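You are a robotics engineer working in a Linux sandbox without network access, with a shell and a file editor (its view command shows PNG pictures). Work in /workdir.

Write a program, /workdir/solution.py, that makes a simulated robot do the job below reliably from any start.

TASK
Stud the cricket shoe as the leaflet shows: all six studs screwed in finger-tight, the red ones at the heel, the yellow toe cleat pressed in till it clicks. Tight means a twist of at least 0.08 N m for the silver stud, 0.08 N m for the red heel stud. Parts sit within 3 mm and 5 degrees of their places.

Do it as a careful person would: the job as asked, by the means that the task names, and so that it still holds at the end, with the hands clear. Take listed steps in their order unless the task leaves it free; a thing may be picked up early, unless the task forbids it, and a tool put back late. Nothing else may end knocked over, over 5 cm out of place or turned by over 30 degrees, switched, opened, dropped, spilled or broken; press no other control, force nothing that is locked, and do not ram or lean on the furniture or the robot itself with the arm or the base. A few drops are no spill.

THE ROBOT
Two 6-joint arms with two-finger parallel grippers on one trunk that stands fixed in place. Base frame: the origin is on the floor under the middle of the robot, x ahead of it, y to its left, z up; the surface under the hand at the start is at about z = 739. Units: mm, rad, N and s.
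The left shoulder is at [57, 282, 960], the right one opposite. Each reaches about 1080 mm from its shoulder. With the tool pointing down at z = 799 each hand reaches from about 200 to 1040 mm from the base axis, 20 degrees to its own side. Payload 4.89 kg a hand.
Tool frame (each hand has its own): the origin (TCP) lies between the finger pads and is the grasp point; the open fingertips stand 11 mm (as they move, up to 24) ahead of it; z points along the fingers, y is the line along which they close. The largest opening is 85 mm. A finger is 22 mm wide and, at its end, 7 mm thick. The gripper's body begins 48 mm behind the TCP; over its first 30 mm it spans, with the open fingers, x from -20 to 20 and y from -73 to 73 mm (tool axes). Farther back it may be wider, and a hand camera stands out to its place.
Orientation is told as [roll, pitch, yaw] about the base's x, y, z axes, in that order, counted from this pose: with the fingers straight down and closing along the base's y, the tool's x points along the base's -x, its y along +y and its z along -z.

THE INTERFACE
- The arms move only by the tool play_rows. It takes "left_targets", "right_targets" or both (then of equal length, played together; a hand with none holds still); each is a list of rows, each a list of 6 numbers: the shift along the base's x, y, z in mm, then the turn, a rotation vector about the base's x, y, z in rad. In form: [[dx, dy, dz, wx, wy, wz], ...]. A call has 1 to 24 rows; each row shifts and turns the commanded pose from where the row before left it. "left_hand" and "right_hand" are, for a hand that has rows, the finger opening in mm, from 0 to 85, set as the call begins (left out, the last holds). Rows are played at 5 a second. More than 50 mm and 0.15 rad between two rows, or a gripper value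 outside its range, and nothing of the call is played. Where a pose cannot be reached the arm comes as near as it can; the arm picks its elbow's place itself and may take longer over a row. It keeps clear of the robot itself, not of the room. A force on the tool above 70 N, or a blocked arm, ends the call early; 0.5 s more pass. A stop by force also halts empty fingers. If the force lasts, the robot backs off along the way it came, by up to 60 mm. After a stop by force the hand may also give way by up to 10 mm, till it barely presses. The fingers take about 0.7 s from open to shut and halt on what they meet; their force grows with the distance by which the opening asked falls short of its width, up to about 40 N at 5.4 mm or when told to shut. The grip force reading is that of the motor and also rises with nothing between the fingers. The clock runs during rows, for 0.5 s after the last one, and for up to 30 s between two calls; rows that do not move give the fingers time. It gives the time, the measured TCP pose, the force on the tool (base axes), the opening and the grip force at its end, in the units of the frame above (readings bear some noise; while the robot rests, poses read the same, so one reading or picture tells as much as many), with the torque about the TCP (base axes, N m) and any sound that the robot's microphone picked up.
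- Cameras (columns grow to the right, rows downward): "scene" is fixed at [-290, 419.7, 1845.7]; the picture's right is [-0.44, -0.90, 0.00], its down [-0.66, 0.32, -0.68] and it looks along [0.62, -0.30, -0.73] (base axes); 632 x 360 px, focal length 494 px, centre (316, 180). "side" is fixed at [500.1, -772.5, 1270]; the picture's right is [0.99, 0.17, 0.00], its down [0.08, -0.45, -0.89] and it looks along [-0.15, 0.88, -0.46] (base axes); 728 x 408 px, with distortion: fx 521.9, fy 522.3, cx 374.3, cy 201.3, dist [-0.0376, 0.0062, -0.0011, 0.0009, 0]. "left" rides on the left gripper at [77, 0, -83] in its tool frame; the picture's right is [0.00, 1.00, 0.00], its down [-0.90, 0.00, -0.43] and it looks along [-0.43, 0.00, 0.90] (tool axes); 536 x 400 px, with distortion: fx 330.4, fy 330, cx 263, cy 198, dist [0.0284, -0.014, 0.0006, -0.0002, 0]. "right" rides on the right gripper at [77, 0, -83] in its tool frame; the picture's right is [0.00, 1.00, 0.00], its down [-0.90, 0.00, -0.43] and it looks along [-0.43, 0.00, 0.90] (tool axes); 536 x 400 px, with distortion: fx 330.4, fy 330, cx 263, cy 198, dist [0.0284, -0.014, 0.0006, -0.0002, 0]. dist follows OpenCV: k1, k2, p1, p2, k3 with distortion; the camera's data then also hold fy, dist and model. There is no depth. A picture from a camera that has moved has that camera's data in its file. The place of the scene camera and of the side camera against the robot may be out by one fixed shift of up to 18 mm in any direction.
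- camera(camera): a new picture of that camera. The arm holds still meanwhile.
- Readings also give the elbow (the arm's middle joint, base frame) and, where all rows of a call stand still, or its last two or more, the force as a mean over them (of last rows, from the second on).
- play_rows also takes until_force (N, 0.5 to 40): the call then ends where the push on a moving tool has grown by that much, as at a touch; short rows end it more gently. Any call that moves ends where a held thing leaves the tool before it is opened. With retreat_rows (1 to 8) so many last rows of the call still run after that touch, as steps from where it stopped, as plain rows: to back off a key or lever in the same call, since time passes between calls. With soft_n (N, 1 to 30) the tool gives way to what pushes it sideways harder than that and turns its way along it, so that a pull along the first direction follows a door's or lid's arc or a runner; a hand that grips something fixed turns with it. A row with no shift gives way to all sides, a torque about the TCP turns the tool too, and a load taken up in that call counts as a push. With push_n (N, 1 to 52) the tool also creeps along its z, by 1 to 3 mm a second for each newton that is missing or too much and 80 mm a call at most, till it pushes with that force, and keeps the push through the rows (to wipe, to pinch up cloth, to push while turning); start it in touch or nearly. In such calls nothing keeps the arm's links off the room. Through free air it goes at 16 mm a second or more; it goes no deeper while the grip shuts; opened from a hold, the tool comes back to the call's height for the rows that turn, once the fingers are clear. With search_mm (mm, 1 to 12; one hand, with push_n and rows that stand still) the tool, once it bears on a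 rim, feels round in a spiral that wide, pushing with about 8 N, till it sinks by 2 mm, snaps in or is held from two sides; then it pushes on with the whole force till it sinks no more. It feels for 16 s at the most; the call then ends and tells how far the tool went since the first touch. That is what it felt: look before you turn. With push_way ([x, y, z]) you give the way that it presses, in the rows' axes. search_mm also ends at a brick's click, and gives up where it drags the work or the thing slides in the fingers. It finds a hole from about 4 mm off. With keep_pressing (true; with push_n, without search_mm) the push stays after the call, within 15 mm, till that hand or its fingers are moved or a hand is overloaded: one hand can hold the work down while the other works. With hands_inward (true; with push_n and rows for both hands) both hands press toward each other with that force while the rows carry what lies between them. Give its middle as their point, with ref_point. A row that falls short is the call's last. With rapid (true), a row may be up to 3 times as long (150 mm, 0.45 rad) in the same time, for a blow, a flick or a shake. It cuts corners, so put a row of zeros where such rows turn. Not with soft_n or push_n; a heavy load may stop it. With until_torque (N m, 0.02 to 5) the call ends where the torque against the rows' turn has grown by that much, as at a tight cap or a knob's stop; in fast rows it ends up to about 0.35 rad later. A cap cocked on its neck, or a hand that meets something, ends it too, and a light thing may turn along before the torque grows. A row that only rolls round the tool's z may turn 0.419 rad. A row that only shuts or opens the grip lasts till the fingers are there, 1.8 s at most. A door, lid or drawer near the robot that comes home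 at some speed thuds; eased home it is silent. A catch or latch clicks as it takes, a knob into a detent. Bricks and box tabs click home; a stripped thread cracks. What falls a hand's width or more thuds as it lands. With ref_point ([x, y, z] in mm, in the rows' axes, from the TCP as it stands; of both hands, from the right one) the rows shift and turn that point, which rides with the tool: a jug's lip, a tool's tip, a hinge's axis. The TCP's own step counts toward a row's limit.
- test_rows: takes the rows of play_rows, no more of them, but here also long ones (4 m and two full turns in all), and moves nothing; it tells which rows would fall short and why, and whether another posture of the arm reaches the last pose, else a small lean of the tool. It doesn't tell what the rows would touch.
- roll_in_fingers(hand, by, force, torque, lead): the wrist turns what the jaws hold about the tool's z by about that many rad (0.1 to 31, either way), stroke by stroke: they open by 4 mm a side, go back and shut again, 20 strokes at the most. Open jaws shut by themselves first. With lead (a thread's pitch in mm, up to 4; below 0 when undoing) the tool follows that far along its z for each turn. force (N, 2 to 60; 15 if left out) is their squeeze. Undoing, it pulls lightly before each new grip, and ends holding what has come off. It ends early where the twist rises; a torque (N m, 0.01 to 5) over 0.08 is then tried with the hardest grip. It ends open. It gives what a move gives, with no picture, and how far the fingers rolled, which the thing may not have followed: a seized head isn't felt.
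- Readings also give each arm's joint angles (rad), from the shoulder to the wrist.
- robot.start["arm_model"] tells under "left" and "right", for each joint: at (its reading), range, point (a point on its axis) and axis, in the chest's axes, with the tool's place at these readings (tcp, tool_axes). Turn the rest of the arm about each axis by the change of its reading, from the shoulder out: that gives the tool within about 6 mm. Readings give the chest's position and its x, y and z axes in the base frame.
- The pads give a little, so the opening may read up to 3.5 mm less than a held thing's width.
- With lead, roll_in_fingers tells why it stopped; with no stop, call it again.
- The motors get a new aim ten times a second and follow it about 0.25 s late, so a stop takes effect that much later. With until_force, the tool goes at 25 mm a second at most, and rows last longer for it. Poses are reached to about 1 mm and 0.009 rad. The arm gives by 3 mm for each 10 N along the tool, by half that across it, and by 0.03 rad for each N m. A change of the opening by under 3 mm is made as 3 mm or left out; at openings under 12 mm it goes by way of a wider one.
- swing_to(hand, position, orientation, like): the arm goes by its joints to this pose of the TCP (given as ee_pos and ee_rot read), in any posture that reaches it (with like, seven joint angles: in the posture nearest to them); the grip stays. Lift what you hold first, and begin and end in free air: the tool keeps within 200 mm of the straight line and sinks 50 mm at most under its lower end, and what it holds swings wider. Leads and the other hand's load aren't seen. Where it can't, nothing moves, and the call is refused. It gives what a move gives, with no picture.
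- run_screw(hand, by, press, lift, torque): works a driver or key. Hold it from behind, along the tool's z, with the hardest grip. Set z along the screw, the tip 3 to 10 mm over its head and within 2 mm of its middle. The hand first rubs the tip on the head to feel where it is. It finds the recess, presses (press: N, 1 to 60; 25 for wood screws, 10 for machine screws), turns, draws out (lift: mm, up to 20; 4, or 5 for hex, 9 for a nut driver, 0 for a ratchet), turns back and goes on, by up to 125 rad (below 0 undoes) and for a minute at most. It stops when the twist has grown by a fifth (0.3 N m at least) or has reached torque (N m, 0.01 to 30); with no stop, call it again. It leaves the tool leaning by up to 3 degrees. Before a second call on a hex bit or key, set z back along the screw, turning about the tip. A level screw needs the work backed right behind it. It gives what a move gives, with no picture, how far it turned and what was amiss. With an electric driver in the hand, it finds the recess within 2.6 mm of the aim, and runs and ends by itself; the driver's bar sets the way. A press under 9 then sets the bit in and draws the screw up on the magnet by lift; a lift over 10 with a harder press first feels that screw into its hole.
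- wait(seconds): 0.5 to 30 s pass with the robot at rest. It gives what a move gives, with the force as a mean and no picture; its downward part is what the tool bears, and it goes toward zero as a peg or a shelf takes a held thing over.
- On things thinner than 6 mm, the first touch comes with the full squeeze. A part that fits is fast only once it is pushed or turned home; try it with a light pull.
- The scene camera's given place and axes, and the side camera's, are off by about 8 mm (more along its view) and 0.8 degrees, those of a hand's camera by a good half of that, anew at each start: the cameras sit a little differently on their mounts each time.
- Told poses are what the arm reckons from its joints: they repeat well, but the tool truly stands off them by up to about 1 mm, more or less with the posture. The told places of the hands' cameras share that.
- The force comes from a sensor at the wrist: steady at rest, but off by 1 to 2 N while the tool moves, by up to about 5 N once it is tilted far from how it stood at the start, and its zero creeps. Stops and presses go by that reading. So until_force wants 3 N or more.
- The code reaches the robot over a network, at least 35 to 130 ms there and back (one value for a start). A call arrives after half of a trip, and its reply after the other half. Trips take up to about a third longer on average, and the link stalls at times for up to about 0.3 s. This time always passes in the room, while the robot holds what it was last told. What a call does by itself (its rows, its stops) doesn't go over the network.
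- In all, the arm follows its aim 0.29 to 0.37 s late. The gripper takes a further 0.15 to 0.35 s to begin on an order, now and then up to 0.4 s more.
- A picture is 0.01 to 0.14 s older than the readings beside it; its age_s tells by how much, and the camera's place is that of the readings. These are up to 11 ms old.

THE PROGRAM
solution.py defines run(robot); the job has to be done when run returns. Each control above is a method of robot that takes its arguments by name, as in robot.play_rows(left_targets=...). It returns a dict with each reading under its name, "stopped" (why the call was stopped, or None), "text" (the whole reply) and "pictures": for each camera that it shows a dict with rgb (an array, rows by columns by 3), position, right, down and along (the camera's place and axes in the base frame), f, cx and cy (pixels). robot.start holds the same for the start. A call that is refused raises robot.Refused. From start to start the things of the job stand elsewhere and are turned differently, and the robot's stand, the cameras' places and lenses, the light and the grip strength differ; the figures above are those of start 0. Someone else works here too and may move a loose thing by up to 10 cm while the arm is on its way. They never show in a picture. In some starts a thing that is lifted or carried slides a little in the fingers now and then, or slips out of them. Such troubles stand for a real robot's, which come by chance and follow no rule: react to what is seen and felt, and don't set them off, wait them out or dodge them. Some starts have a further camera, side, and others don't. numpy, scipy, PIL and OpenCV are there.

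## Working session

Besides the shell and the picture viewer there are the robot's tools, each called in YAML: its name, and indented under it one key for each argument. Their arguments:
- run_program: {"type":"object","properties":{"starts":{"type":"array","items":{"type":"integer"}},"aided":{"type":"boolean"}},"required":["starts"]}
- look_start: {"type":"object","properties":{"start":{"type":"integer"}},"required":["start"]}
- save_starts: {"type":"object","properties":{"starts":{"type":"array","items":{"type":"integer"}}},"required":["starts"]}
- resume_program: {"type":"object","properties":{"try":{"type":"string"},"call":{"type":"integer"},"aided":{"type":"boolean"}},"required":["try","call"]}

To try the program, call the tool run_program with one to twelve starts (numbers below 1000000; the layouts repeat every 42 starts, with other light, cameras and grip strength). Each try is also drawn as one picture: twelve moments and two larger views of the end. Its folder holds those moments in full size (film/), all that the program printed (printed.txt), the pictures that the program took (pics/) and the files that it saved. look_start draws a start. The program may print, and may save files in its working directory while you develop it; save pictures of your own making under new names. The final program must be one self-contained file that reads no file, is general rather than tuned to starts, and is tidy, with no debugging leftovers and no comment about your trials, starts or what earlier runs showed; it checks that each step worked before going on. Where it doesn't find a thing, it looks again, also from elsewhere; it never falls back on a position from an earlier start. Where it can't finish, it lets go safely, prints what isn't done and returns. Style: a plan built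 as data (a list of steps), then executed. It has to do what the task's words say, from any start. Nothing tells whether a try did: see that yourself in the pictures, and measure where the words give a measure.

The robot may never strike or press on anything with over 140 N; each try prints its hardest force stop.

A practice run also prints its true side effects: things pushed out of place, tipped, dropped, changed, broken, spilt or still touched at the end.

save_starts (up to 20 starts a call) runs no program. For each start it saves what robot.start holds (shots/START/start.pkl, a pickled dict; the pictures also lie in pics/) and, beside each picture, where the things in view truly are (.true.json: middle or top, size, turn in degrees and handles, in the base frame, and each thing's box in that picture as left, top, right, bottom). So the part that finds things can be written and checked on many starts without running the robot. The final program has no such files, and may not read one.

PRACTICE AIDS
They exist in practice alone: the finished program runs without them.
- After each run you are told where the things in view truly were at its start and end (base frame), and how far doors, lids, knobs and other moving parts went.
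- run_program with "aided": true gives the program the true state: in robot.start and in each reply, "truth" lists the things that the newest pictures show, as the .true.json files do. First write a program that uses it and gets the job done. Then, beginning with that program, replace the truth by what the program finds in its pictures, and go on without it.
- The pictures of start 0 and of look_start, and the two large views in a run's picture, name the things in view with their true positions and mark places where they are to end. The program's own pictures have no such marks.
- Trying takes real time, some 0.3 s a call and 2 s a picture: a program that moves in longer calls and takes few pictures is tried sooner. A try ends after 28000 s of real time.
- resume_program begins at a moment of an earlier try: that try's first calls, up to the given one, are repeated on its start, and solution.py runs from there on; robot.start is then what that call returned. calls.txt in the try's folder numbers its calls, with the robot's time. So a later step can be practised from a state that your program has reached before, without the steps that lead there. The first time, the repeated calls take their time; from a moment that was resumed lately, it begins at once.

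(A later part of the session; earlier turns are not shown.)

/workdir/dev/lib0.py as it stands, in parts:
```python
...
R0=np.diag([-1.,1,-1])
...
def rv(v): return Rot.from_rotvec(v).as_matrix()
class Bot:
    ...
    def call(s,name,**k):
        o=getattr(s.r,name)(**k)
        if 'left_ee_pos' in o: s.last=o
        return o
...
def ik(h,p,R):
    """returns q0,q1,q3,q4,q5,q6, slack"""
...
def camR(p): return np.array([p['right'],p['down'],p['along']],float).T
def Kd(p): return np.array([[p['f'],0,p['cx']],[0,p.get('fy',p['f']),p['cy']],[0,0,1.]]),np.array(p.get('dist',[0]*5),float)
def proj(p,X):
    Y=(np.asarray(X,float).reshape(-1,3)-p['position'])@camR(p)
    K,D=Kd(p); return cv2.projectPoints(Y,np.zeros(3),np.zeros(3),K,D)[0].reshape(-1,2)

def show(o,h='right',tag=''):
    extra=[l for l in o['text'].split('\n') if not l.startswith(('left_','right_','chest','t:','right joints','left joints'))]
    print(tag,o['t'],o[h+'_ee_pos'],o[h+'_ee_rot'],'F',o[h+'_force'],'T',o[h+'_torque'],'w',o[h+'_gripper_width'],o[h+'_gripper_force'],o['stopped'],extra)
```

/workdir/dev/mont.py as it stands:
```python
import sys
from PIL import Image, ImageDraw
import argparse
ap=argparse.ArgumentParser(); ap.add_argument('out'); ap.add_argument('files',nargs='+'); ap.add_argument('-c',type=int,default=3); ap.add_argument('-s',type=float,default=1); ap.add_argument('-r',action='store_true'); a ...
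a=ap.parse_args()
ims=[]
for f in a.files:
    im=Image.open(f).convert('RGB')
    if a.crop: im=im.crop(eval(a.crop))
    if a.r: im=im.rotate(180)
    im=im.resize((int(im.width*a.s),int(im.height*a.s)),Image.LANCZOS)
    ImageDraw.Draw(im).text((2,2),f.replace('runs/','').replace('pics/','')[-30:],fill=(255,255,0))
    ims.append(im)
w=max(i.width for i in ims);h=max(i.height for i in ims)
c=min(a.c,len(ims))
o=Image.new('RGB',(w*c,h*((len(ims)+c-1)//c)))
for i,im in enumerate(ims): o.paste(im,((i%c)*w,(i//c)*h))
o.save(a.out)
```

```bash
cd /workdir; head -16 runs/006_start0/printed.txt | cut -c1-330; python3 dev/mont.py /tmp/v/b.png $(ls runs/006_start0/pics/*_right.png | tail -n +2) --crop "(193,220,333,340)" -c 5 -s 2.7
cat > /tmp/t.py <<'E'
exec(open('/workdir/dev/lib0.py').read())
L=pickle.load(open('runs/006_start32/log.pkl','rb'))
out=[]
for (h,r,p,t),k in zip(L,(2,2,6,6,5,5,3,3)):
    c=np.array(t[k]['centre']); d=c-p['position']; d/=np.linalg.norm(d); a=np.array(p['right']); a=a-d*(a@d); a/=np.linalg.norm(a); e=np.cross(d,a); print(t[k],d)
    S=11; u,v=np.meshgrid(np.arange(-20,20,1/S),np.arange(-20,20,1/S))
    m=proj(p,c+u[...,None]*a+v[...,None]*e).reshape(*u.shape,2).astype('f4')
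    im=cv2.remap(p['rgb'],m[...,0],m[...,1],cv2.INTER_CUBIC); im=(255*(im/255)**.6).astype('u1'); g=im.copy()
    for a in range(-20,20,5): cv2.line(g,(int((a+20)*S),0),(int((a+20)*S),999),(255,255,0),1);cv2.line(g,(0,int((a+20)*S)),(999,int((a+20)*S)),(255,255,0),1)
    out.append(cv2.addWeighted(im,.8,g,.2,0))
cv2.imwrite('/tmp/v/a.png',np.vstack([np.hstack(out[::2]),np.hstack(out[1::2])])[...,::-1])
E
python3 /tmp/t.py
```

```text
 5.5 [330.8, -182.4, 795.0] [0.0, 0.005, 0.0] F [0.2, 0.6, 0.4] T [-0.08, 0.02, 0.03] w 29.9 0.1 None []
 6.5 [331.5, -181.2, 768.9] [-0.003, -0.005, 0.0] F [0.2, 0.4, 0.5] T [-0.05, 0.03, 0.0] w 29.9 0.0 None []
    {'name': 'silver stud', 'centre': [331.0, -182.0, 749.0], 'size': [18.0, 18.0, 20.0], 'yaw': -40.0, 'tilt': 0, 'foot_top_z': [739.0, 758.0]}
 8.1 [331.3, -181.3, 770.4] [-0.003, -0.005, 0.0] F [-0.7, 0.1, 4.4] T [-0.03, 0.05, -0.01] w 14.8 39.6 None []
    {'name': 'silver stud', 'centre': [331.0, -181.0, 749.0], 'size': [18.0, 18.0, 20.0], 'yaw': -30.0, 'tilt': 2, 'foot_top_z': [739.0, 759.0]}
 12.9 [499.0, -69.4, 945.7] [0.003, 0.0, 0.0] F [0.0, 0.7, 0.0] T [-0.1, -0.01, 0.03] w 14.8 40.0 None []
 13.8 [499.1, -69.4, 943.6] [0.003, 0.0, 0.0] F [0.6, 0.8, 0.5] T [-0.01, -0.02, 0.02] w 14.8 39.3 None []
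    {'name': 'silver stud', 'centre': [499.0, -69.0, 920.0], 'size': [18.0, 18.0, 20.0], 'yaw': -30.0, 'tilt': 0, 'foot_top_z': [910.0, 930.0]}
touch 15.4 [499.1, -69.4, 943.6] [0.003, 0.0, 0.0] F [0.0, 0.2, 0.8] T [-0.02, -0.01, 0.02] w 14.8 40.0 stopped in row 4 (right hand): the force on the tool changed by as much as was asked; the commanded pose now lies on the row's line, as far along as the tool got ["stopped in row 4 (right hand): the force on the tool changed b
    {'name': 'silver stud', 'centre': [499.0, -69.0, 920.0], 'size': [18.0, 18.0, 20.0], 'yaw': -30.0, 'tilt': 0, 'foot_top_z': [910.0, 930.0]}
roll 44.5 [499.1, -69.2, 943.2] [-0.005, -0.008, 0.005] F [0.1, 0.6, -0.1] T [-0.11, 0.01, 0.03] w 22.4 0.1 None ['fingers rolled: 6.283', 'strokes: 4']
    {'name': 'silver stud', 'centre': [499.0, -69.0, 919.0], 'size': [18.0, 18.0, 20.0], 'yaw': -30.0, 'tilt': 0, 'foot_top_z': [910.0, 929.0]}
roll 74.0 [499.1, -69.1, 942.9] [-0.011, -0.01, 0.009] F [0.2, -0.1, 0.4] T [0.01, 0.01, 0.02] w 22.4 0.1 None ['fingers rolled: 6.283', 'strokes: 4']
    {'name': 'silver stud', 'centre': [499.0, -69.0, 919.0], 'size': [18.0, 18.0, 20.0], 'yaw': -29.0, 'tilt': 0, 'foot_top_z': [909.0, 928.0]}
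roll 103.5 [499.2, -68.9, 942.4] [-0.012, -0.005, 0.011] F [0.3, 0.1, 0.3] T [-0.05, 0.04, 0.02] w 22.4 0.0 None ['fingers rolled: 6.283', 'strokes: 4']
    {'name': 'silver stud', 'centre': [499.0, -69.0, 918.0], 'size': [18.0, 18.0, 20.0], 'yaw': -29.0, 'tilt': 0, 'foot_top_z': [908.0, 928.0]}
{'name': 'silver stud', 'centre': [287.0, -241.0, 749.0], 'size': [18.0, 18.0, 20.0], 'yaw': -167.0, 'tilt': 99, 'foot_top_z': [738.0, 759.0]} [ 0.14088643 -0.00507699 -0.99001275]
{'name': 'silver stud', 'centre': [287.0, -241.0, 749.0], 'size': [18.0, 18.0, 20.0], 'yaw': -167.0, 'tilt': 99, 'foot_top_z': [738.0, 759.0]} [ 0.47274149 -0.0015971  -0.88119971]
{'name': 'yellow toe cleat', 'centre': [301.0, -104.0, 748.0], 'size': [15.0, 15.0, 18.0], 'yaw': 166.0, 'tilt': 90, 'foot_top_z': [740.0, 755.0]} [ 0.14053003  0.0038153  -0.99006906]
{'name': 'yellow toe cleat', 'centre': [301.0, -104.0, 748.0], 'size': [15.0, 15.0, 18.0], 'yaw': 166.0, 'tilt': 90, 'foot_top_z': [740.0, 755.0]} [ 0.81928398 -0.00548016 -0.57336178]
{'name': 'red heel stud', 'centre': [426.0, -252.0, 748.0], 'size': [18.0, 18.0, 24.0], 'yaw': -148.0, 'tilt': 99, 'foot_top_z': [738.0, 759.0]} [ 0.00906165 -0.0951473  -0.99542196]
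{'name': 'red heel stud', 'centre': [426.0, -252.0, 748.0], 'size': [18.0, 18.0, 24.0], 'yaw': -148.0, 'tilt': 99, 'foot_top_z': [738.0, 759.0]} [ 0.82157424 -0.00137043 -0.57009989]
{'name': 'silver stud', 'centre': [404.0, -305.0, 750.0], 'size': [18.0, 18.0, 20.0], 'yaw': -64.0, 'tilt': 0, 'foot_top_z': [740.0, 760.0]} [ 0.0019003  -0.14505605 -0.98942161]
{'name': 'silver stud', 'centre': [404.0, -305.0, 750.0], 'size': [18.0, 18.0, 20.0], 'yaw': -64.0, 'tilt': 0, 'foot_top_z': [740.0, 760.0]} [ 0.5622712   0.00094025 -0.82695237]
```

View /tmp/v/a.png

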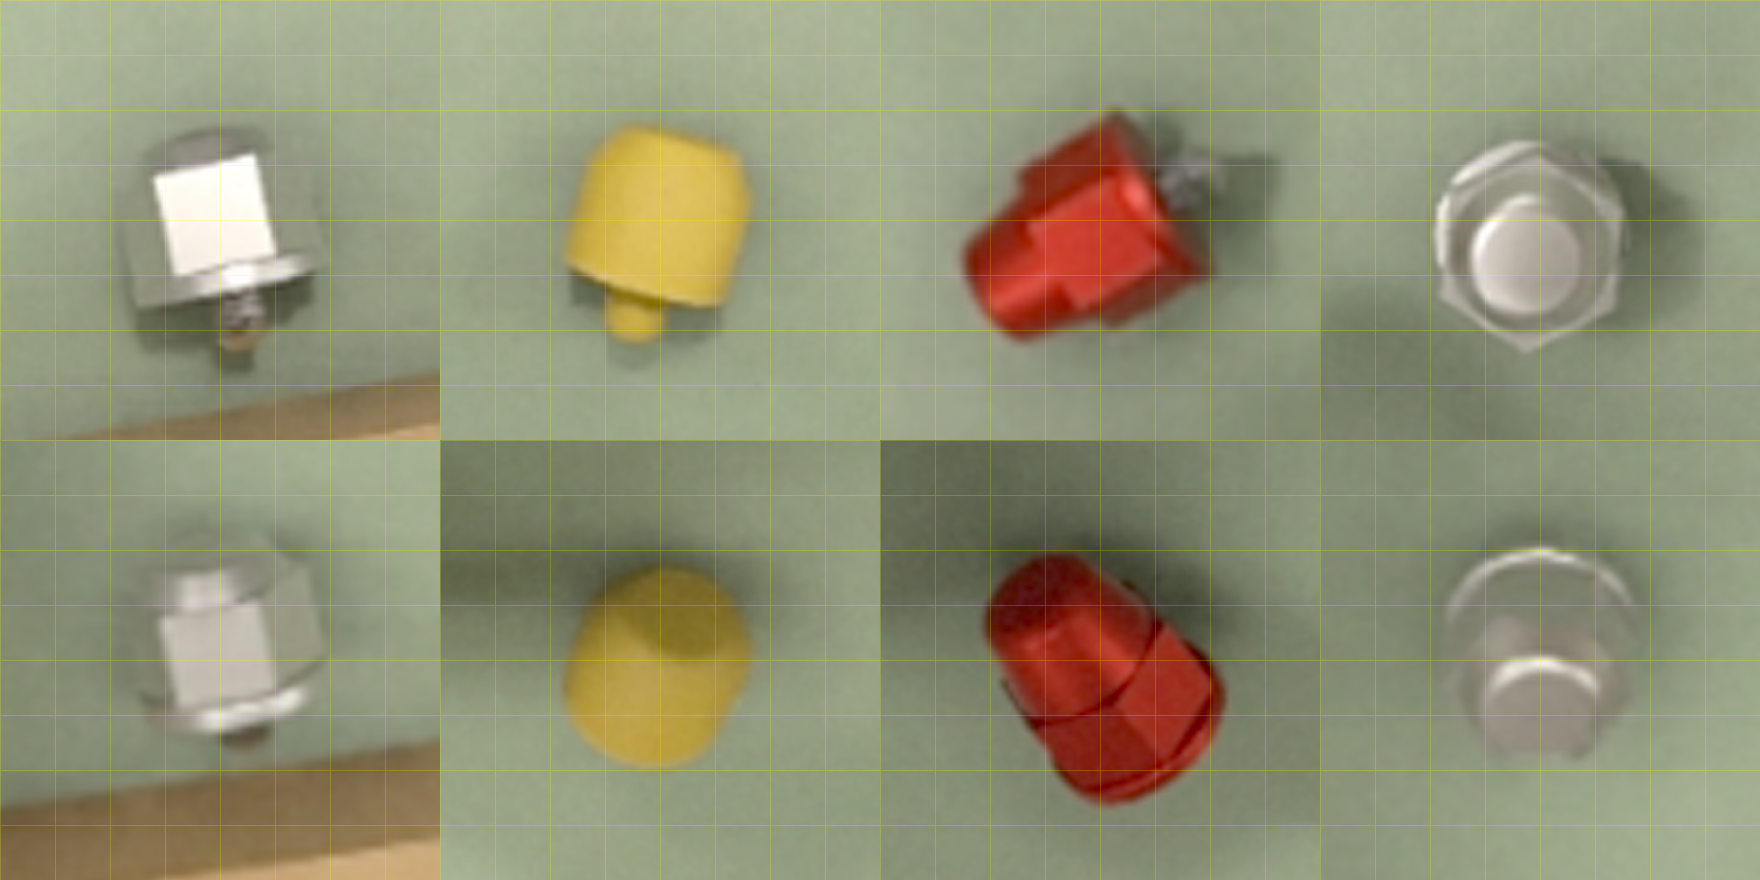

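View /tmp/v/b.png

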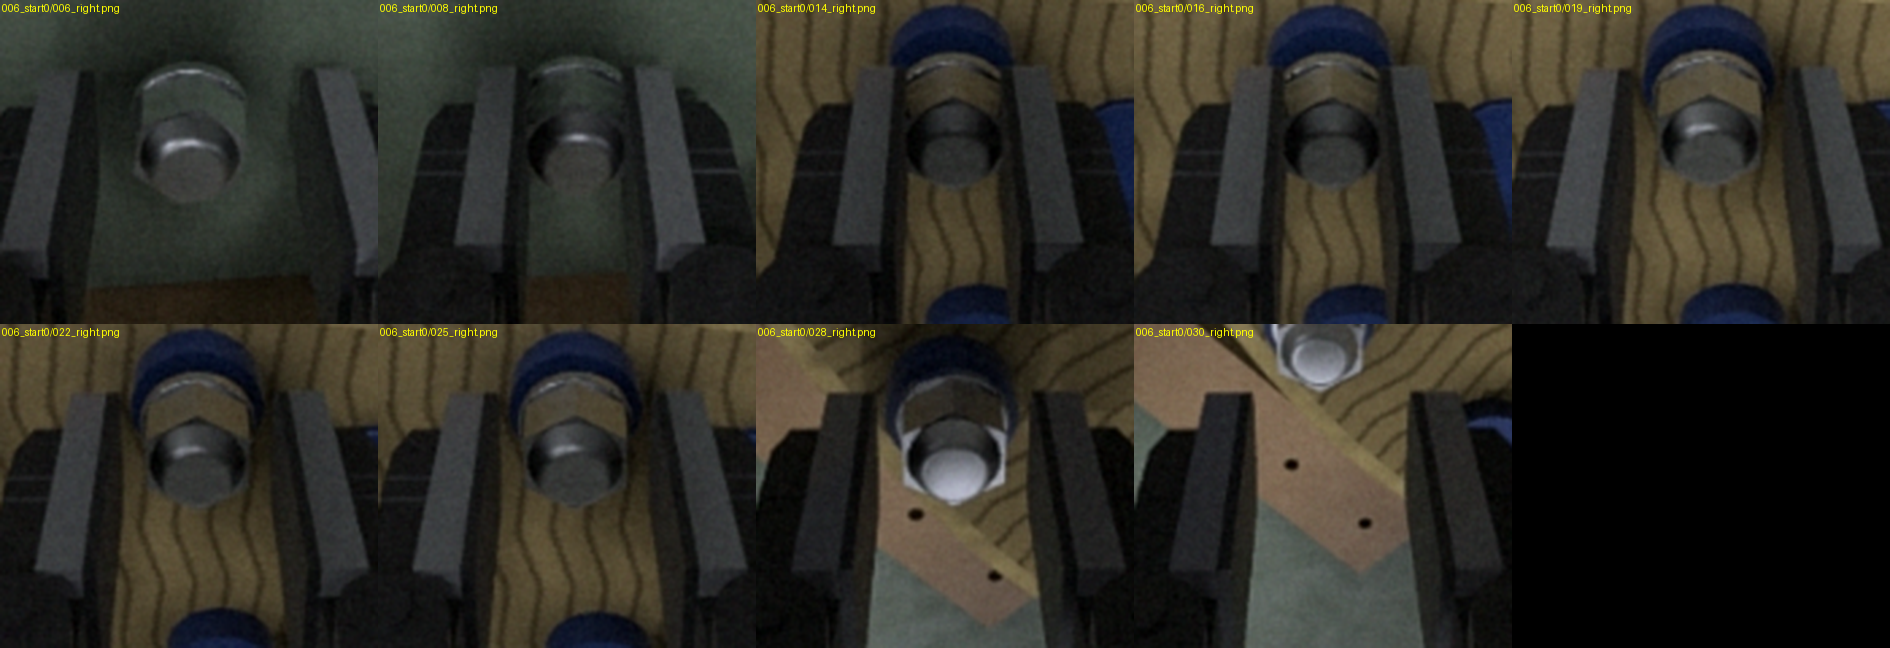

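```bash
cd /workdir; cat > dev/shoes.py <<'E'
exec(open('/workdir/dev/lib0.py').read())
import json
from scipy import ndimage as ndi
np.set_printoptions(precision=0,suppress=True,linewidth=200)
SOCK=np.array([[6.99,-29.44],[6.41,31.45],[54.91,-27],[54.38,26.93],[-109.87,-23.63],[-110.33,22.34],[97.52,-.64]])
def ray(p,uv):
    K,D=Kd(p); n=cv2.undistortPoints(np.array(uv,float).reshape(-1,1,2),K,D).reshape(-1,2)
    return np.c_[n,np.ones(len(n))]@camR(p).T
def onz(p,uv,z):
    d=ray(p,uv); return p['position']+d*((z-p['position'][2])/d[:,2])[:,None]
def find(p,z):
    f=cv2.GaussianBlur(p['rgb'].astype('f4'),(0,0),.7)
    m=ndi.binary_fill_holes((f[...,2]-np.maximum(f[...,0],f[...,1]))/(f.sum(2)+20)>0.06)
    n,lab,st,c=cv2.connectedComponentsWithStats(m.astype('u1'))
    c=c[1:][(st[1:,4]>12)&(st[1:,4]<5000)]
    if len(c)<4: return 0,0,0
    X=onz(p,c,z); X=X[:,0]+1j*X[:,1]; M=np.r_[SOCK[:,0]+1j*SOCK[:,1],-51]
    best=(0,0,0)
    for i in range(len(X)):
        for j in range(len(X)):
            for a in range(8):
                for b in range(a):
                    if i!=j and abs(abs(X[i]-X[j])-abs(M[a]-M[b]))<5 and abs(M[a]-M[b])>60:
                        r=(X[i]-X[j])/(M[a]-M[b]); r/=abs(r); t=(X[i]+X[j])/2-r*(M[a]+M[b])/2
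                        s=np.exp(-(np.abs((r*M+t)[:,None]-X).min(1)/6)**2).sum()
                        if s>best[0]: best=(s,t,r)
    return best
out={}
for s in range(40):
    d=pickle.load(open(f'shots/{s}/start.pkl','rb'))
    th=json.load(open(f'shots/{s}/pics/000_scene.true.json'))['things']
    tz=np.median([x['foot_top_z'][0] for x in th if x['tilt'] in(0,90)])
    B=[find(d['pictures'][c],tz+168) for c in('scene','side')]
    B=[b for b in B if b[0]>5]
    t=np.mean([b[1] for b in B]); r=np.mean([b[2] for b in B]); r/=abs(r)
    S=r*(SOCK[:,0]+1j*SOCK[:,1])+t; need=[]
    for q in S:
        best=99
        for h,sg in(('right',-1),('left',1)):
            e=q-(60+420j*sg); e/=abs(e)
            for l in range(0,70,2):
                R=rv(np.radians(l)*np.array([e.imag,-e.real,0]))@R0
                k=ik(h,np.array([q.real,q.imag,tz+172+25])-20*R[:,2],R)
                if k and k[1]>4: best=min(best,l); break
        need.append(best)
    rel=[((x['centre'][0]+1j*x['centre'][1])-t)/r for x in th[:7]]
    out[s]=(t,r,tz)
    print(s,len(B),f'{t.real:.0f},{t.imag:.0f} {np.degrees(np.angle(r)):.0f}',tz,need if max(need) else '',' '.join(f'({q.real:.0f},{q.imag:.0f})' for q in rel))
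pickle.dump(out,open('dev/shoes.pkl','wb'))
E
python3 dev/shoes.py
```

```text
0 1 533,-60 -86 739.0  (-181,-207) (-18,-110) (108,-210) (176,-97) (-125,-91) (120,-86) (-83,-77)
1 2 463,-132 -94 745.0  (-235,-177) (23,-62) (74,-77) (216,-98) (-176,-223) (164,-94) (-86,-215)
2 2 501,10 -86 740.0  (-177,-81) (26,-54) (90,-202) (231,-111) (-99,-178) (119,-89) (-53,-93)
3 2 602,-114 -97 734.0  (-213,-195) (-35,-86) (14,-58) (199,-89) (-163,-55) (145,-187) (-150,-183)
4 2 489,2 -88 740.0  (-262,-142) (16,-203) (69,-222) (140,-93) (-132,-104) (107,-217) (-116,-242)
5 2 853,-44 -97 742.0 [0, 4, 0, 0, 0, 4, 0] (-243,-153) (45,-214) (174,-181) (244,-184) (-141,-204) (204,-221) (-78,-84)
6 2 496,-21 -91 733.0  (-239,-160) (-3,-200) (77,-82) (218,-183) (-130,-193) (147,-75) (-109,-72)
7 2 779,-106 -94 745.0  (-216,-90) (-5,-94) (58,-81) (148,-219) (-94,-74) (136,-113) (-59,-78)
8 2 821,-62 -86 737.0  (-210,-86) (-23,-172) (54,-117) (178,-215) (-166,-68) (92,-78) (-69,-83)
9 2 535,-132 -89 746.0  (-271,-164) (2,-201) (52,-237) (163,-213) (-93,-159) (105,-100) (-42,-224)
10 2 771,-60 -97 742.0  (-157,-78) (51,-95) (55,-211) (221,-140) (-91,-151) (114,-88) (-91,-215)
11 1 517,-139 -95 734.0  (-257,-173) (-44,-218) (5,-176) (217,-172) (-150,-192) (75,-75) (-134,-88)
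12 2 474,-151 -91 741.0  (-251,-130) (-26,-84) (33,-213) (145,-51) (-134,-89) (148,-142) (-62,-101)
13 2 552,-39 -95 733.0  (-240,-171) (-5,-81) (53,-190) (97,-237) (-123,-216) (146,31) (6,-165)
14 2 542,-76 -92 745.0  (-210,-130) (-25,-171) (89,-241) (224,-128) (-127,-114) (132,-226) (-105,-201)
15 2 860,-77 -85 730.0 [0, 2, 0, 0, 0, 2, 0] (-223,-92) (14,-52) (50,-134) (205,-105) (-125,-127) (125,-219) (-84,-143)
16 1 481,-44 -93 747.0  (-243,-212) (32,-220) (92,-104) (200,-218) (-120,-185) (137,-208) (-83,-104)
17 2 850,-48 -94 744.0 [0, 4, 0, 0, 0, 2, 0] (-167,-58) (9,-41) (72,-70) (214,-182) (-116,-179) (124,-81) (-103,-95)
18 2 674,-47 -97 742.0  (-152,-95) (-17,-159) (103,-220) (246,-187) (-165,-212) (128,-96) (-25,-181)
19 2 543,-107 -89 745.0  (-187,-64) (-40,-232) (115,-172) (115,-68) (-146,-210) (87,-225) (-103,-112)
20 2 829,-72 -94 736.0  (-210,-219) (32,-238) (68,-223) (229,-194) (-153,-233) (98,-116) (-119,-97)
21 2 812,-91 -95 739.0  (-258,-161) (-16,-184) (63,-228) (178,-220) (-131,-215) (86,-185) (-56,-188)
22 2 566,-77 -95 732.0  (-173,-223) (-32,-209) (58,-79) (156,-105) (-105,-228) (77,-226) (-86,-78)
23 2 501,-30 -93 735.0  (-209,-207) (5,-174) (53,-113) (190,-188) (-151,-223) (115,-185) (-116,-78)
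24 0 nan,0 nan 734.0 [99, 99, 99, 99, 99, 99, 99] (nan,nan) (nan,nan) (nan,nan) (nan,nan) (nan,nan) (nan,nan) (nan,nan)
25 2 938,69 -51 745.0 [12, 18, 20, 26, 0, 0, 32] (-141,-51) (78,-195) (133,-79) (210,-181) (-70,-201) (185,-99) (-40,-64)
26 2 769,-48 -98 735.0  (-190,-234) (-4,-103) (122,-88) (173,-194) (-137,-205) (137,-190) (-105,-206)
27 2 556,-56 -87 730.0  (-196,-98) (-34,-120) (57,-230) (221,-180) (-96,-174) (105,-95) (-42,-170)
28 1 727,-58 -94 736.0  (-186,-219) (43,-216) (97,-235) (243,-198) (-112,-113) (197,-105) (-64,-242)
29 2 501,59 -88 737.0  (-237,-208) (-59,-199) (55,-211) (155,-205) (-163,-192) (115,-85) (-107,-227)
numpy/_core/fromnumeric.py:3860: RuntimeWarning: Mean of empty slice.
  return _methods._mean(a, axis=axis, dtype=dtype,
numpy/_core/_methods.py:144: RuntimeWarning: invalid value encountered in scalar divide
  ret = ret.dtype.type(ret / rcount)
/workdir/dev/shoes.py:40: RuntimeWarning: invalid value encountered in scalar divide
  e=q-(60+420j*sg); e/=abs(e)
Traceback (most recent call last):
  File "/workdir/dev/shoes.py", line 32, in <module>
    tz=np.median([x['foot_top_z'][0] for x in th if x['tilt'] in(0,90)])
                                                    ~^^^^^^^^
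KeyError: 'tilt'
```

```bash
cd /workdir; tail -5 runs/006_start0/calls.txt; cat dev/lib0.py > solution.py; cat >> solution.py <<'E'
def run(robot):
    b=Bot(robot); h='right'
    def tr(o,k=2): t=o['truth'][k]; print('   ',t['centre'],t['yaw'],t['tilt'],t['foot_top_z'])
    for i in range(2):
        o=b.call('roll_in_fingers',hand=h,by=10,lead=0.8,torque=0.12); show(o,tag='roll'); tr(o)
    print([k for k in o if not k.startswith(('left','right'))])
    o=b.call('play_rows',right_targets=[[0]*6],right_hand=0); show(o); tr(o)
    for i in range(3):
        o=b.call('wait',seconds=.5); print(o['right_torque'])
    for i in range(7):
        o=b.call('play_rows',right_targets=[[0,0,0,0,0,-.03]]+[[0]*6]*2); print(o['right_ee_rot'],o['right_torque'],o['right_gripper_width'],o['text'].split('\n')[-1][:60]); tr(o)
E
```

```text
20 103.7 s camera
21 168.5 s roll_in_fingers
22 168.7 s camera
23 169.7 s play_rows
24 169.8 s camera
```

resume_program:
  try: "006_start0"
  call: 21
  aided: true

```text
start 0: the program ran to its end; ended at 218 s after 13 calls; force stops 0; side effects: stud is still touched; picture: runs/007_start0/film.png
truly, at the start (base frame, mm): silver stud middle [314.0, 106.0, 749.0], turned 20.0 degrees; silver stud middle [422.0, -49.0, 749.0], turned -107.0 degrees; silver stud middle [331.0, -182.0, 749.0], turned -40.0 degrees; silver stud middle [449.0, -242.0, 749.0], turned 22.0 degrees; red heel stud middle [434.0, 59.0, 747.0], turned -39.0 degrees; red heel stud middle [456.0, -185.0, 747.0], turned 73.0 degrees; yellow toe cleat middle [451.0, 18.0, 746.0], turned -40.0 degrees; long air duct middle [565.0, 345.0, 799.0], turned -82.0 degrees; short air duct middle [571.0, 275.0, 772.0], turned -82.0 degrees; orange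 nozzle middle [438.0, 340.0, 783.0], turned -87.0 degrees; boot warmer leaflet middle [749.0, 531.0, 872.0], turned -85.0 degrees; stud leaflet middle [770.0, 27.0, 872.0], turned -72.0 degrees; orange nozzle middle [399.0, 261.0, 783.0], turned -87.0 degrees; long stud block middle [391.0, -161.0, 748.0], turned -85.0 degrees; black riser middle [478.0, -365.0, 760.0], turned -81.0 degrees; dark side brush middle [601.0, -390.0, 755.0], turned -85.0 degrees
truly, at the end (base frame, mm): silver stud middle [314.0, 106.0, 749.0], turned 20.0 degrees; silver stud middle [422.0, -49.0, 749.0], turned -107.0 degrees; silver stud middle [499.0, -69.0, 915.0], turned -30.0 degrees; silver stud middle [449.0, -242.0, 749.0], turned 22.0 degrees; red heel stud middle [434.0, 59.0, 747.0], turned -39.0 degrees; red heel stud middle [456.0, -185.0, 747.0], turned 73.0 degrees; yellow toe cleat middle [451.0, 18.0, 746.0], turned -40.0 degrees; long stud block middle [391.0, -161.0, 748.0], turned -85.0 degrees; short stud block middle [372.0, 68.0, 748.0], turned -85.0 degrees; stud leaflet middle [770.0, 27.0, 872.0], turned -72.0 degrees; black riser middle [478.0, -365.0, 760.0], turned -81.0 degrees; orange nozzle middle [399.0, 261.0, 783.0], turned -87.0 degrees; orange nozzle middle [438.0, 340.0, 783.0], turned -87.0 degrees; orange clamp knob middle [390.0, -382.0, 747.0], turned -85.0 degrees; dark side brush middle [601.0, -390.0, 755.0], turned -85.0 degrees; long air duct middle [565.0, 345.0, 799.0], turned -82.0 degrees
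roll 191.1 [498.5, -68.8, 941.1] [-0.016, 0.007, 1.124] F [0.2, 0.5, -0.2] T [-0.1, 0.02, 0.02] w 22.4 0.1 the twist at the wrist rose to the torque asked for ['fingers rolled: 0.663', 'strokes: 2', 'stopped: the twist at the wrist rose to the torque asked for']
    [499.0, -69.0, 915.0] -26.0 0 [906.0, 925.0]
roll 203.5 [498.6, -68.9, 941.1] [-0.012, 0.009, 1.066] F [-0.2, 0.8, 0.1] T [-0.11, -0.05, 0.01] w 22.4 0.1 the twist at the wrist rose to the torque asked for ['fingers rolled: 0.017', 'strokes: 2', 'stopped: the twist at the wrist rose to the torque asked for']
    [499.0, -69.0, 915.0] -29.0 0 [906.0, 925.0]
['stopped', 'text', 't', 'chest position', 'chest axes', 'fingers rolled', 'strokes', 'truth', 'pictures']
 204.9 [498.6, -68.9, 941.2] [-0.014, 0.009, 1.067] F [0.1, 0.4, -0.2] T [-0.08, -0.02, 0.0] w 14.8 40.1 None []
    [499.0, -69.0, 915.0] -29.0 0 [906.0, 925.0]
[-0.12, -0.02, -0.02]
[-0.05, -0.01, -0.01]
[-0.14, 0.0, -0.02]
[-0.012, 0.009, 1.042] [-0.09, 0.03, 0.09] 14.8 chest axes: [[1.0, 0.0, 0.0], [0.0, 1.0, 0.0], [0.0, 0.0, 1.
    [499.0, -69.0, 915.0] -30.0 0 [906.0, 925.0]
[-0.012, 0.009, 1.012] [-0.11, 0.0, 0.22] 14.8 chest axes: [[1.0, 0.0, 0.0], [0.0, 1.0, 0.0], [0.0, 0.0, 1.
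    [499.0, -69.0, 915.0] -30.0 0 [906.0, 925.0]
[-0.011, 0.009, 0.986] [-0.03, 0.01, 0.34] 15.1 chest axes: [[1.0, 0.0, 0.0], [0.0, 1.0, 0.0], [0.0, 0.0, 1.
    [499.0, -69.0, 915.0] -30.0 0 [906.0, 925.0]
[-0.01, 0.008, 0.962] [-0.02, 0.06, 0.39] 15.1 chest axes: [[1.0, 0.0, 0.0], [0.0, 1.0, 0.0], [0.0, 0.0, 1.
    [499.0, -69.0, 915.0] -30.0 0 [906.0, 925.0]
[-0.01, 0.008, 0.927] [-0.1, 0.06, 0.37] 15.6 chest axes: [[1.0, 0.0, 0.0], [0.0, 1.0, 0.0], [0.0, 0.0, 1.
    [499.0, -69.0, 915.0] -30.0 0 [906.0, 925.0]
[-0.01, 0.009, 0.897] [-0.03, 0.09, 0.39] 15.6 chest axes: [[1.0, 0.0, 0.0], [0.0, 1.0, 0.0], [0.0, 0.0, 1.
    [499.0, -69.0, 915.0] -30.0 0 [906.0, 925.0]
[-0.01, 0.009, 0.871] [-0.05, 0.01, 0.31] 16.1 chest axes: [[1.0, 0.0, 0.0], [0.0, 1.0, 0.0], [0.0, 0.0, 1.
    [499.0, -69.0, 915.0] -30.0 0 [906.0, 925.0]
```

```bash
cd /workdir; mkdir -p src; cat > src/a_base.py <<'E'
"""Stud a cricket shoe: screw in four silver and two red studs, then press in the toe cleat.

Everything is found with the hand cameras, which are first calibrated on the shoe's sockets.
A part that lies on its side is stood up before it is fitted. Lengths are in mm, angles in
rad, and a pose is a 4 x 4 matrix in the base frame.
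"""
from collections import namedtuple
from dataclasses import dataclass
from itertools import combinations, permutations, product

import cv2
import numpy as np
from scipy import ndimage
from scipy.optimize import least_squares
from scipy.spatial.transform import Rotation

# ---------------------------------------------------------------- shapes of the things

# The shoe's frame lies on the table under the middle of the sockets, with x toward the toe.
SOCKETS = {
    "near ball": (6.99, -29.44), "far ball": (6.41, 31.45),
    "near front": (54.91, -27.0), "far front": (54.38, 26.93),
    "near heel": (-109.87, -23.63), "far heel": (-110.33, 22.34),
    "toe": (97.52, -0.64),
}
SOCKET_HEIGHT = 172.0
SOCKET_POINTS = np.array([(*xy, SOCKET_HEIGHT) for xy in SOCKETS.values()])
SHANK_PATCH = (-51.0, 1.0)
# Along the shoe: x, half the width, height of the underside.
SHOE_SECTIONS = np.array([(-153, 8, 10), (-145, 26, 10), (-125, 40, 10), (-100, 44, 10),
                          (-40, 44, 10), (0, 50, 65), (40, 53, 90), (80, 46, 105),
                          (105, 31, 112), (121, 10, 120)], float)
STAND_PLATE = ((-63.0, 0.0), (162.0, 104.0, 11.0))
BLOCK_LENGTHS, BLOCK_WIDTH, BLOCK_HEIGHT, HOLE_PITCH = (175.0, 130.0), 44.0, 18.0, 45.0
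TALLEST_THING = 275.0

TIP = 24.3          # fingertips ahead of the TCP when the jaws are nearly shut
PAD = 11.0          # half the width of a finger pad
UP = np.array([0.0, 0.0, 1.0])
FINGERS_DOWN = np.diag([-1.0, 1.0, -1.0])


class Trouble(Exception):
    """A step did not go as planned; it may be tried again."""


# ---------------------------------------------------------------- geometry

def norm(v):
    return np.linalg.norm(v, axis=-1)


def unit(v):
    return v / np.maximum(norm(v), 1e-9)[..., None]


def dot(a, b):
    return np.sum(a * b, axis=-1)


def wrap(angle, period=2 * np.pi):
    return (angle + period / 2) % period - period / 2


def heading(angle):
    return np.stack([np.cos(angle), np.sin(angle), np.zeros_like(angle)], axis=-1)


def grid(*axes):
    """All combinations of the axes' values, one to a row."""
    return np.stack(np.meshgrid(*axes, indexing="ij"), axis=-1).reshape(-1, len(axes)).astype(float)


def turn(vector):
    vector = np.array(vector, float)
    return Rotation.from_rotvec(vector.reshape(-1, 3)).as_matrix().reshape(vector.shape + (3,))


def turn_between(start, end):
    """Rotation vectors, in base axes, that take poses `start` to poses `end`."""
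    return Rotation.from_matrix(end[..., :3, :3] @ np.swapaxes(start[..., :3, :3], -1, -2)).as_rotvec()


def swing(start, end):
    """The smallest rotation vector that takes one direction to another."""
    axis = np.cross(start, end)
    return unit(axis) * np.arctan2(norm(axis), dot(start, end))[..., None]


def pose(position=(0, 0, 0), axes=np.eye(3)):
    position = np.asarray(position, float)
    result = np.zeros(np.broadcast_shapes(position.shape[:-1], axes.shape[:-2]) + (4, 4))
    result[..., :3, :3], result[..., :3, 3], result[..., 3, 3] = axes, position, 1
    return result


def yawed(position, yaw):
    return pose(position, turn(np.multiply.outer(yaw, UP)))


def shifted(frame, by):
    return pose(frame[..., :3, 3] + by, frame[..., :3, :3])


def place_of(frame):
    return frame[..., :3, 3]


def apply(frame, points):
    """Points (n x 3) of a frame, or of each of many frames, in the frame's parent."""
    return np.asarray(points, float) @ np.swapaxes(frame[..., :3, :3], -1, -2) + frame[..., None, :3, 3]


def within(frame, points):
    """Points of the parent as seen in one frame."""
    return (points - frame[:3, 3]) @ frame[:3, :3]


def box_distance(frame, size, points):
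    """Distance from points to a box that stands on its frame's origin."""
    excess = np.abs(within(frame, points) - UP * size[2] / 2) - np.asarray(size) / 2
    return norm(np.maximum(excess, 0)) + np.minimum(excess.max(axis=-1), 0)


# ---------------------------------------------------------------- the robot's own shape

ARM_BASE = np.array([60.0, -420.0, 960.0])      # of the right arm; the left is its mirror image
UPPER_ARM, FOREARM, WRIST_OFFSET, WRIST_LINK, TOOL_LENGTH = 425.0, 392.0, 134.0, 100.0, 242.0
JOINT_RANGE = np.array([(-2.0, 2.0), (-1.3, 1.85), (0.16, 2.7), (-1.0, 4.6), (0.3, 2.8), (-2.98, 2.98)])
LINK_RADII = np.array([58, 60, 60, 48, 48, 50, 75, 75, 62, 80], float)
TRUNK = [(pose((60, 0, 700)), (230, 1080, 100)), (pose((0, 0, 700)), (80, 80, 700)),
         (pose((20, 0, 1380)), (220, 260, 200)),
         (pose((60, 420, 700)), (150, 150, 340)), (pose((60, -420, 700)), (150, 150, 340))]
CAMERA_MOUNT = pose((76.3, 0, -82.4), turn((0, -0.4445, 0)) @ turn((0, 0, np.pi / 2)))


def mirror(side):
    return np.array([1.0, 1.0 if side == "right" else -1.0, 1.0])


def solve_arm(side, tools):
    """For tool poses: joint angles, centres of balls that cover the links, and reachability."""
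    flip = mirror(side)
    x, z = tools[..., :3, 0] * flip, tools[..., :3, 2] * flip
    wrist = place_of(tools) * flip - TOOL_LENGTH * z - ARM_BASE
    radius = np.maximum(norm(wrist[..., :2]), WRIST_OFFSET)
    pan = np.arctan2(wrist[..., 1], wrist[..., 0]) - np.arcsin(WRIST_OFFSET / radius)
    ahead, aside = heading(pan), heading(pan + np.pi / 2)
    link = unit(np.cross(z, aside))
    bend = wrist - WRIST_LINK * link
    out, high = dot(bend, ahead), bend[..., 2]
    elbow = np.arccos(np.clip((out ** 2 + high ** 2 - UPPER_ARM ** 2 - FOREARM ** 2)
                              / (2 * UPPER_ARM * FOREARM), -1, 1))
    lift = np.arctan2(out, high) - np.arctan2(FOREARM * np.sin(elbow), UPPER_ARM + FOREARM * np.cos(elbow))
    joints = np.stack([pan, lift, elbow, lift + elbow + np.arctan2(link[..., 2], dot(link, ahead)),
                       np.arccos(np.clip(dot(z, aside), -1, 1)),
                       np.arctan2(dot(np.cross(x, link), z), -dot(link, x))], axis=-1)
    knee = UPPER_ARM * (np.sin(lift)[..., None] * ahead + np.cos(lift)[..., None] * UP)
    end, offset = bend - 127 * aside, WRIST_OFFSET * aside
    balls = [wrist, bend] + [end + (knee - end) * t for t in (0, 0.25, 0.5, 0.75, 1)]
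    balls += [knee + offset, knee / 2 + offset, offset]
    reachable = np.all((joints > JOINT_RANGE[:, 0]) & (joints < JOINT_RANGE[:, 1]), axis=-1) & (radius > 220)
    return joints, (np.stack(balls, axis=-2) + ARM_BASE) * flip, reachable


def hand_shape(opening):
    """Balls (x, y, z, radius) in the tool frame that cover the hand; the fingertips are points."""
    half = opening / 2
    tip = TIP - np.interp(opening, (18, 30, 50, 85), (0, 0.8, 3.3, 13.3))
    finger = [(x, half + y, tip - z, 0) for x, y, z in
              product(np.linspace(-PAD, PAD, 5), (0, 7), (0, 6, 13, 21, 30))]
    finger += [(x, half + 13.5, tip - z, 0) for x, z in product((-7.5, 0, 7.5), (5, 13, 21, 30))]
    finger += [(0, half + 8, tip - 48, 18), (0, half + 24, tip - 50, 12), (0, half / 2 + 43, -50, 13),
               (0, 60 + half / 6, -73, 13), (0, half / 2 + 10, -48, 21), (0, 22, -78, 26)]
    body = [(0, 0, -122, 45), (0, 0, -155, 43), (0, 0, -195, 45), (-43, 0, -95, 24),
            (-43, 0, -113, 24), (81, 0, -102, 24), (55, 0, -118, 14)]
    return np.vstack([finger, np.multiply(finger, (1, -1, 1, 1)), body])


# ---------------------------------------------------------------- pictures

class View:
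    """A picture together with its camera's lens and pose."""

    def __init__(self, picture, opening=None):
        self.rgb = np.asarray(picture["rgb"], np.float32)
        self.lens = np.array([[picture["f"], 0, picture["cx"]],
                              [0, picture.get("fy", picture["f"]), picture["cy"]], [0, 0, 1]])
        self.distortion = np.array(picture.get("dist", np.zeros(5)), float)
        axes = np.array([picture["right"], picture["down"], picture["along"]], float).T
        self.told = pose(picture["position"], Rotation.from_matrix(axes).as_matrix())
        self.frame = self.told
        self.opening = opening

    def project(self, points, frame=None):
        local = within(self.frame if frame is None else frame, points)
        depth = np.maximum(local[..., 2], 1.0)
        x, y = np.clip(local[..., 0] / depth, -1.3, 1.3), np.clip(local[..., 1] / depth, -1.3, 1.3)
        k1, k2, p1, p2, k3 = self.distortion
        r2 = x * x + y * y
        gain = 1 + r2 * (k1 + r2 * (k2 + r2 * k3)) + 2 * (p1 * y + p2 * x)
        return np.stack([self.lens[0, 0] * (x * gain + p2 * r2) + self.lens[0, 2],
                         self.lens[1, 1] * (y * gain + p1 * r2) + self.lens[1, 2]], axis=-1)

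    def rays(self, pixels):
        pixels = np.array(pixels, float).reshape(-1, 1, 2)
        flat = cv2.undistortPoints(pixels, self.lens, self.distortion).reshape(-1, 2)
        return unit(np.c_[flat, np.ones(len(flat))] @ self.frame[:3, :3].T)

    def on_level(self, pixels, z):
        rays, eye = self.rays(pixels), place_of(self.frame)
        return eye + rays * ((z - eye[2]) / np.minimum(rays[:, 2], -1e-3))[:, None]

    def sample(self, image, points):
        """Values of an image made from this picture at points (rows x columns x 3); 0 outside."""
        return cv2.remap(np.asarray(image, np.float32), self.project(points).astype(np.float32),
                         None, cv2.INTER_LINEAR)
E
cat > /tmp/t.py <<'E'
exec(open('/workdir/src/a_base.py').read())
import pickle
out=[]
for s,c in((25,'side'),(0,'scene'),(17,'side'),(14,'scene')):
    d=pickle.load(open(f'/workdir/shots/{s}/start.pkl','rb')); v=View(d['pictures'][c]); im=np.ascontiguousarray((255*(v.rgb/255)**.6).astype('u1'))
    for f,sz in TRUNK:
        C=grid((-.5,.5),(-.5,.5),(0,1)); X=apply(f,C*sz)
        for i in range(8):
            for j in range(i):
                if np.abs(C[i]-C[j]).sum()==1: cv2.polylines(im,[v.project(np.linspace(X[i],X[j],20)).astype('i4')],False,(255,255,0))
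    for h in('left','right'):
        T=pose(d[h+'_ee_pos'],Rotation.from_euler('xyz',d[h+'_ee_rot']).as_matrix()@FINGERS_DOWN)
        q,B,ok=solve_arm(h,T); print(np.round(q,3),d[h+'_joint angles'],ok)
        H=hand_shape(85); 
        for b,r in list(zip(B,LINK_RADII))+list(zip(apply(T,H[:,:3]),H[:,3])):
            z=within(v.frame,b)[2]
            if z>50: cv2.circle(im,tuple(v.project(b).astype(int).tolist()),int(r*v.lens[0,0]/z),(255,0,0))
    out.append(cv2.resize(im,(800,450)))
print(np.round(np.linalg.inv(T)@View(d['pictures']['right']).told-CAMERA_MOUNT,3))
cv2.imwrite('/tmp/v/a.png',np.vstack([np.hstack(out[:2]),np.hstack(out[2:])])[...,::-1])
E
python3 /tmp/t.py
```

```text
[ 0.14  -0.027  1.502  1.475  1.571  0.14 ] [0.14, -0.028, 0.0, 1.503, 1.475, 1.571, 0.14] True
[0.024 0.105 1.584 1.689 1.57  0.026] [0.024, 0.105, 0.0, 1.583, 1.689, 1.569, 0.024] True
[0.019 0.227 1.435 1.66  1.573 0.019] [0.019, 0.225, 0.0, 1.436, 1.662, 1.573, 0.019] True
[0.202 0.034 1.599 1.633 1.571 0.202] [0.202, 0.035, 0.0, 1.599, 1.632, 1.571, 0.202] True
[-0.048 -0.052  1.678  1.626  1.571 -0.048] [-0.047, -0.051, 0.0, 1.677, 1.627, 1.571, -0.047] True
[0.111 0.065 1.451 1.515 1.571 0.114] [0.112, 0.066, 0.0, 1.45, 1.515, 1.571, 0.115] True
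[0.225 0.061 1.402 1.463 1.571 0.225] [0.225, 0.061, 0.0, 1.401, 1.463, 1.571, 0.225] True
[0.067 0.006 1.693 1.699 1.571 0.067] [0.066, 0.007, 0.0, 1.693, 1.698, 1.571, 0.066] True
[[ 0.001  0.    -0.    -0.1  ]
 [-0.     0.001  0.     0.   ]
 [ 0.    -0.    -0.    -0.   ]
 [ 0.     0.     0.     0.   ]]
```

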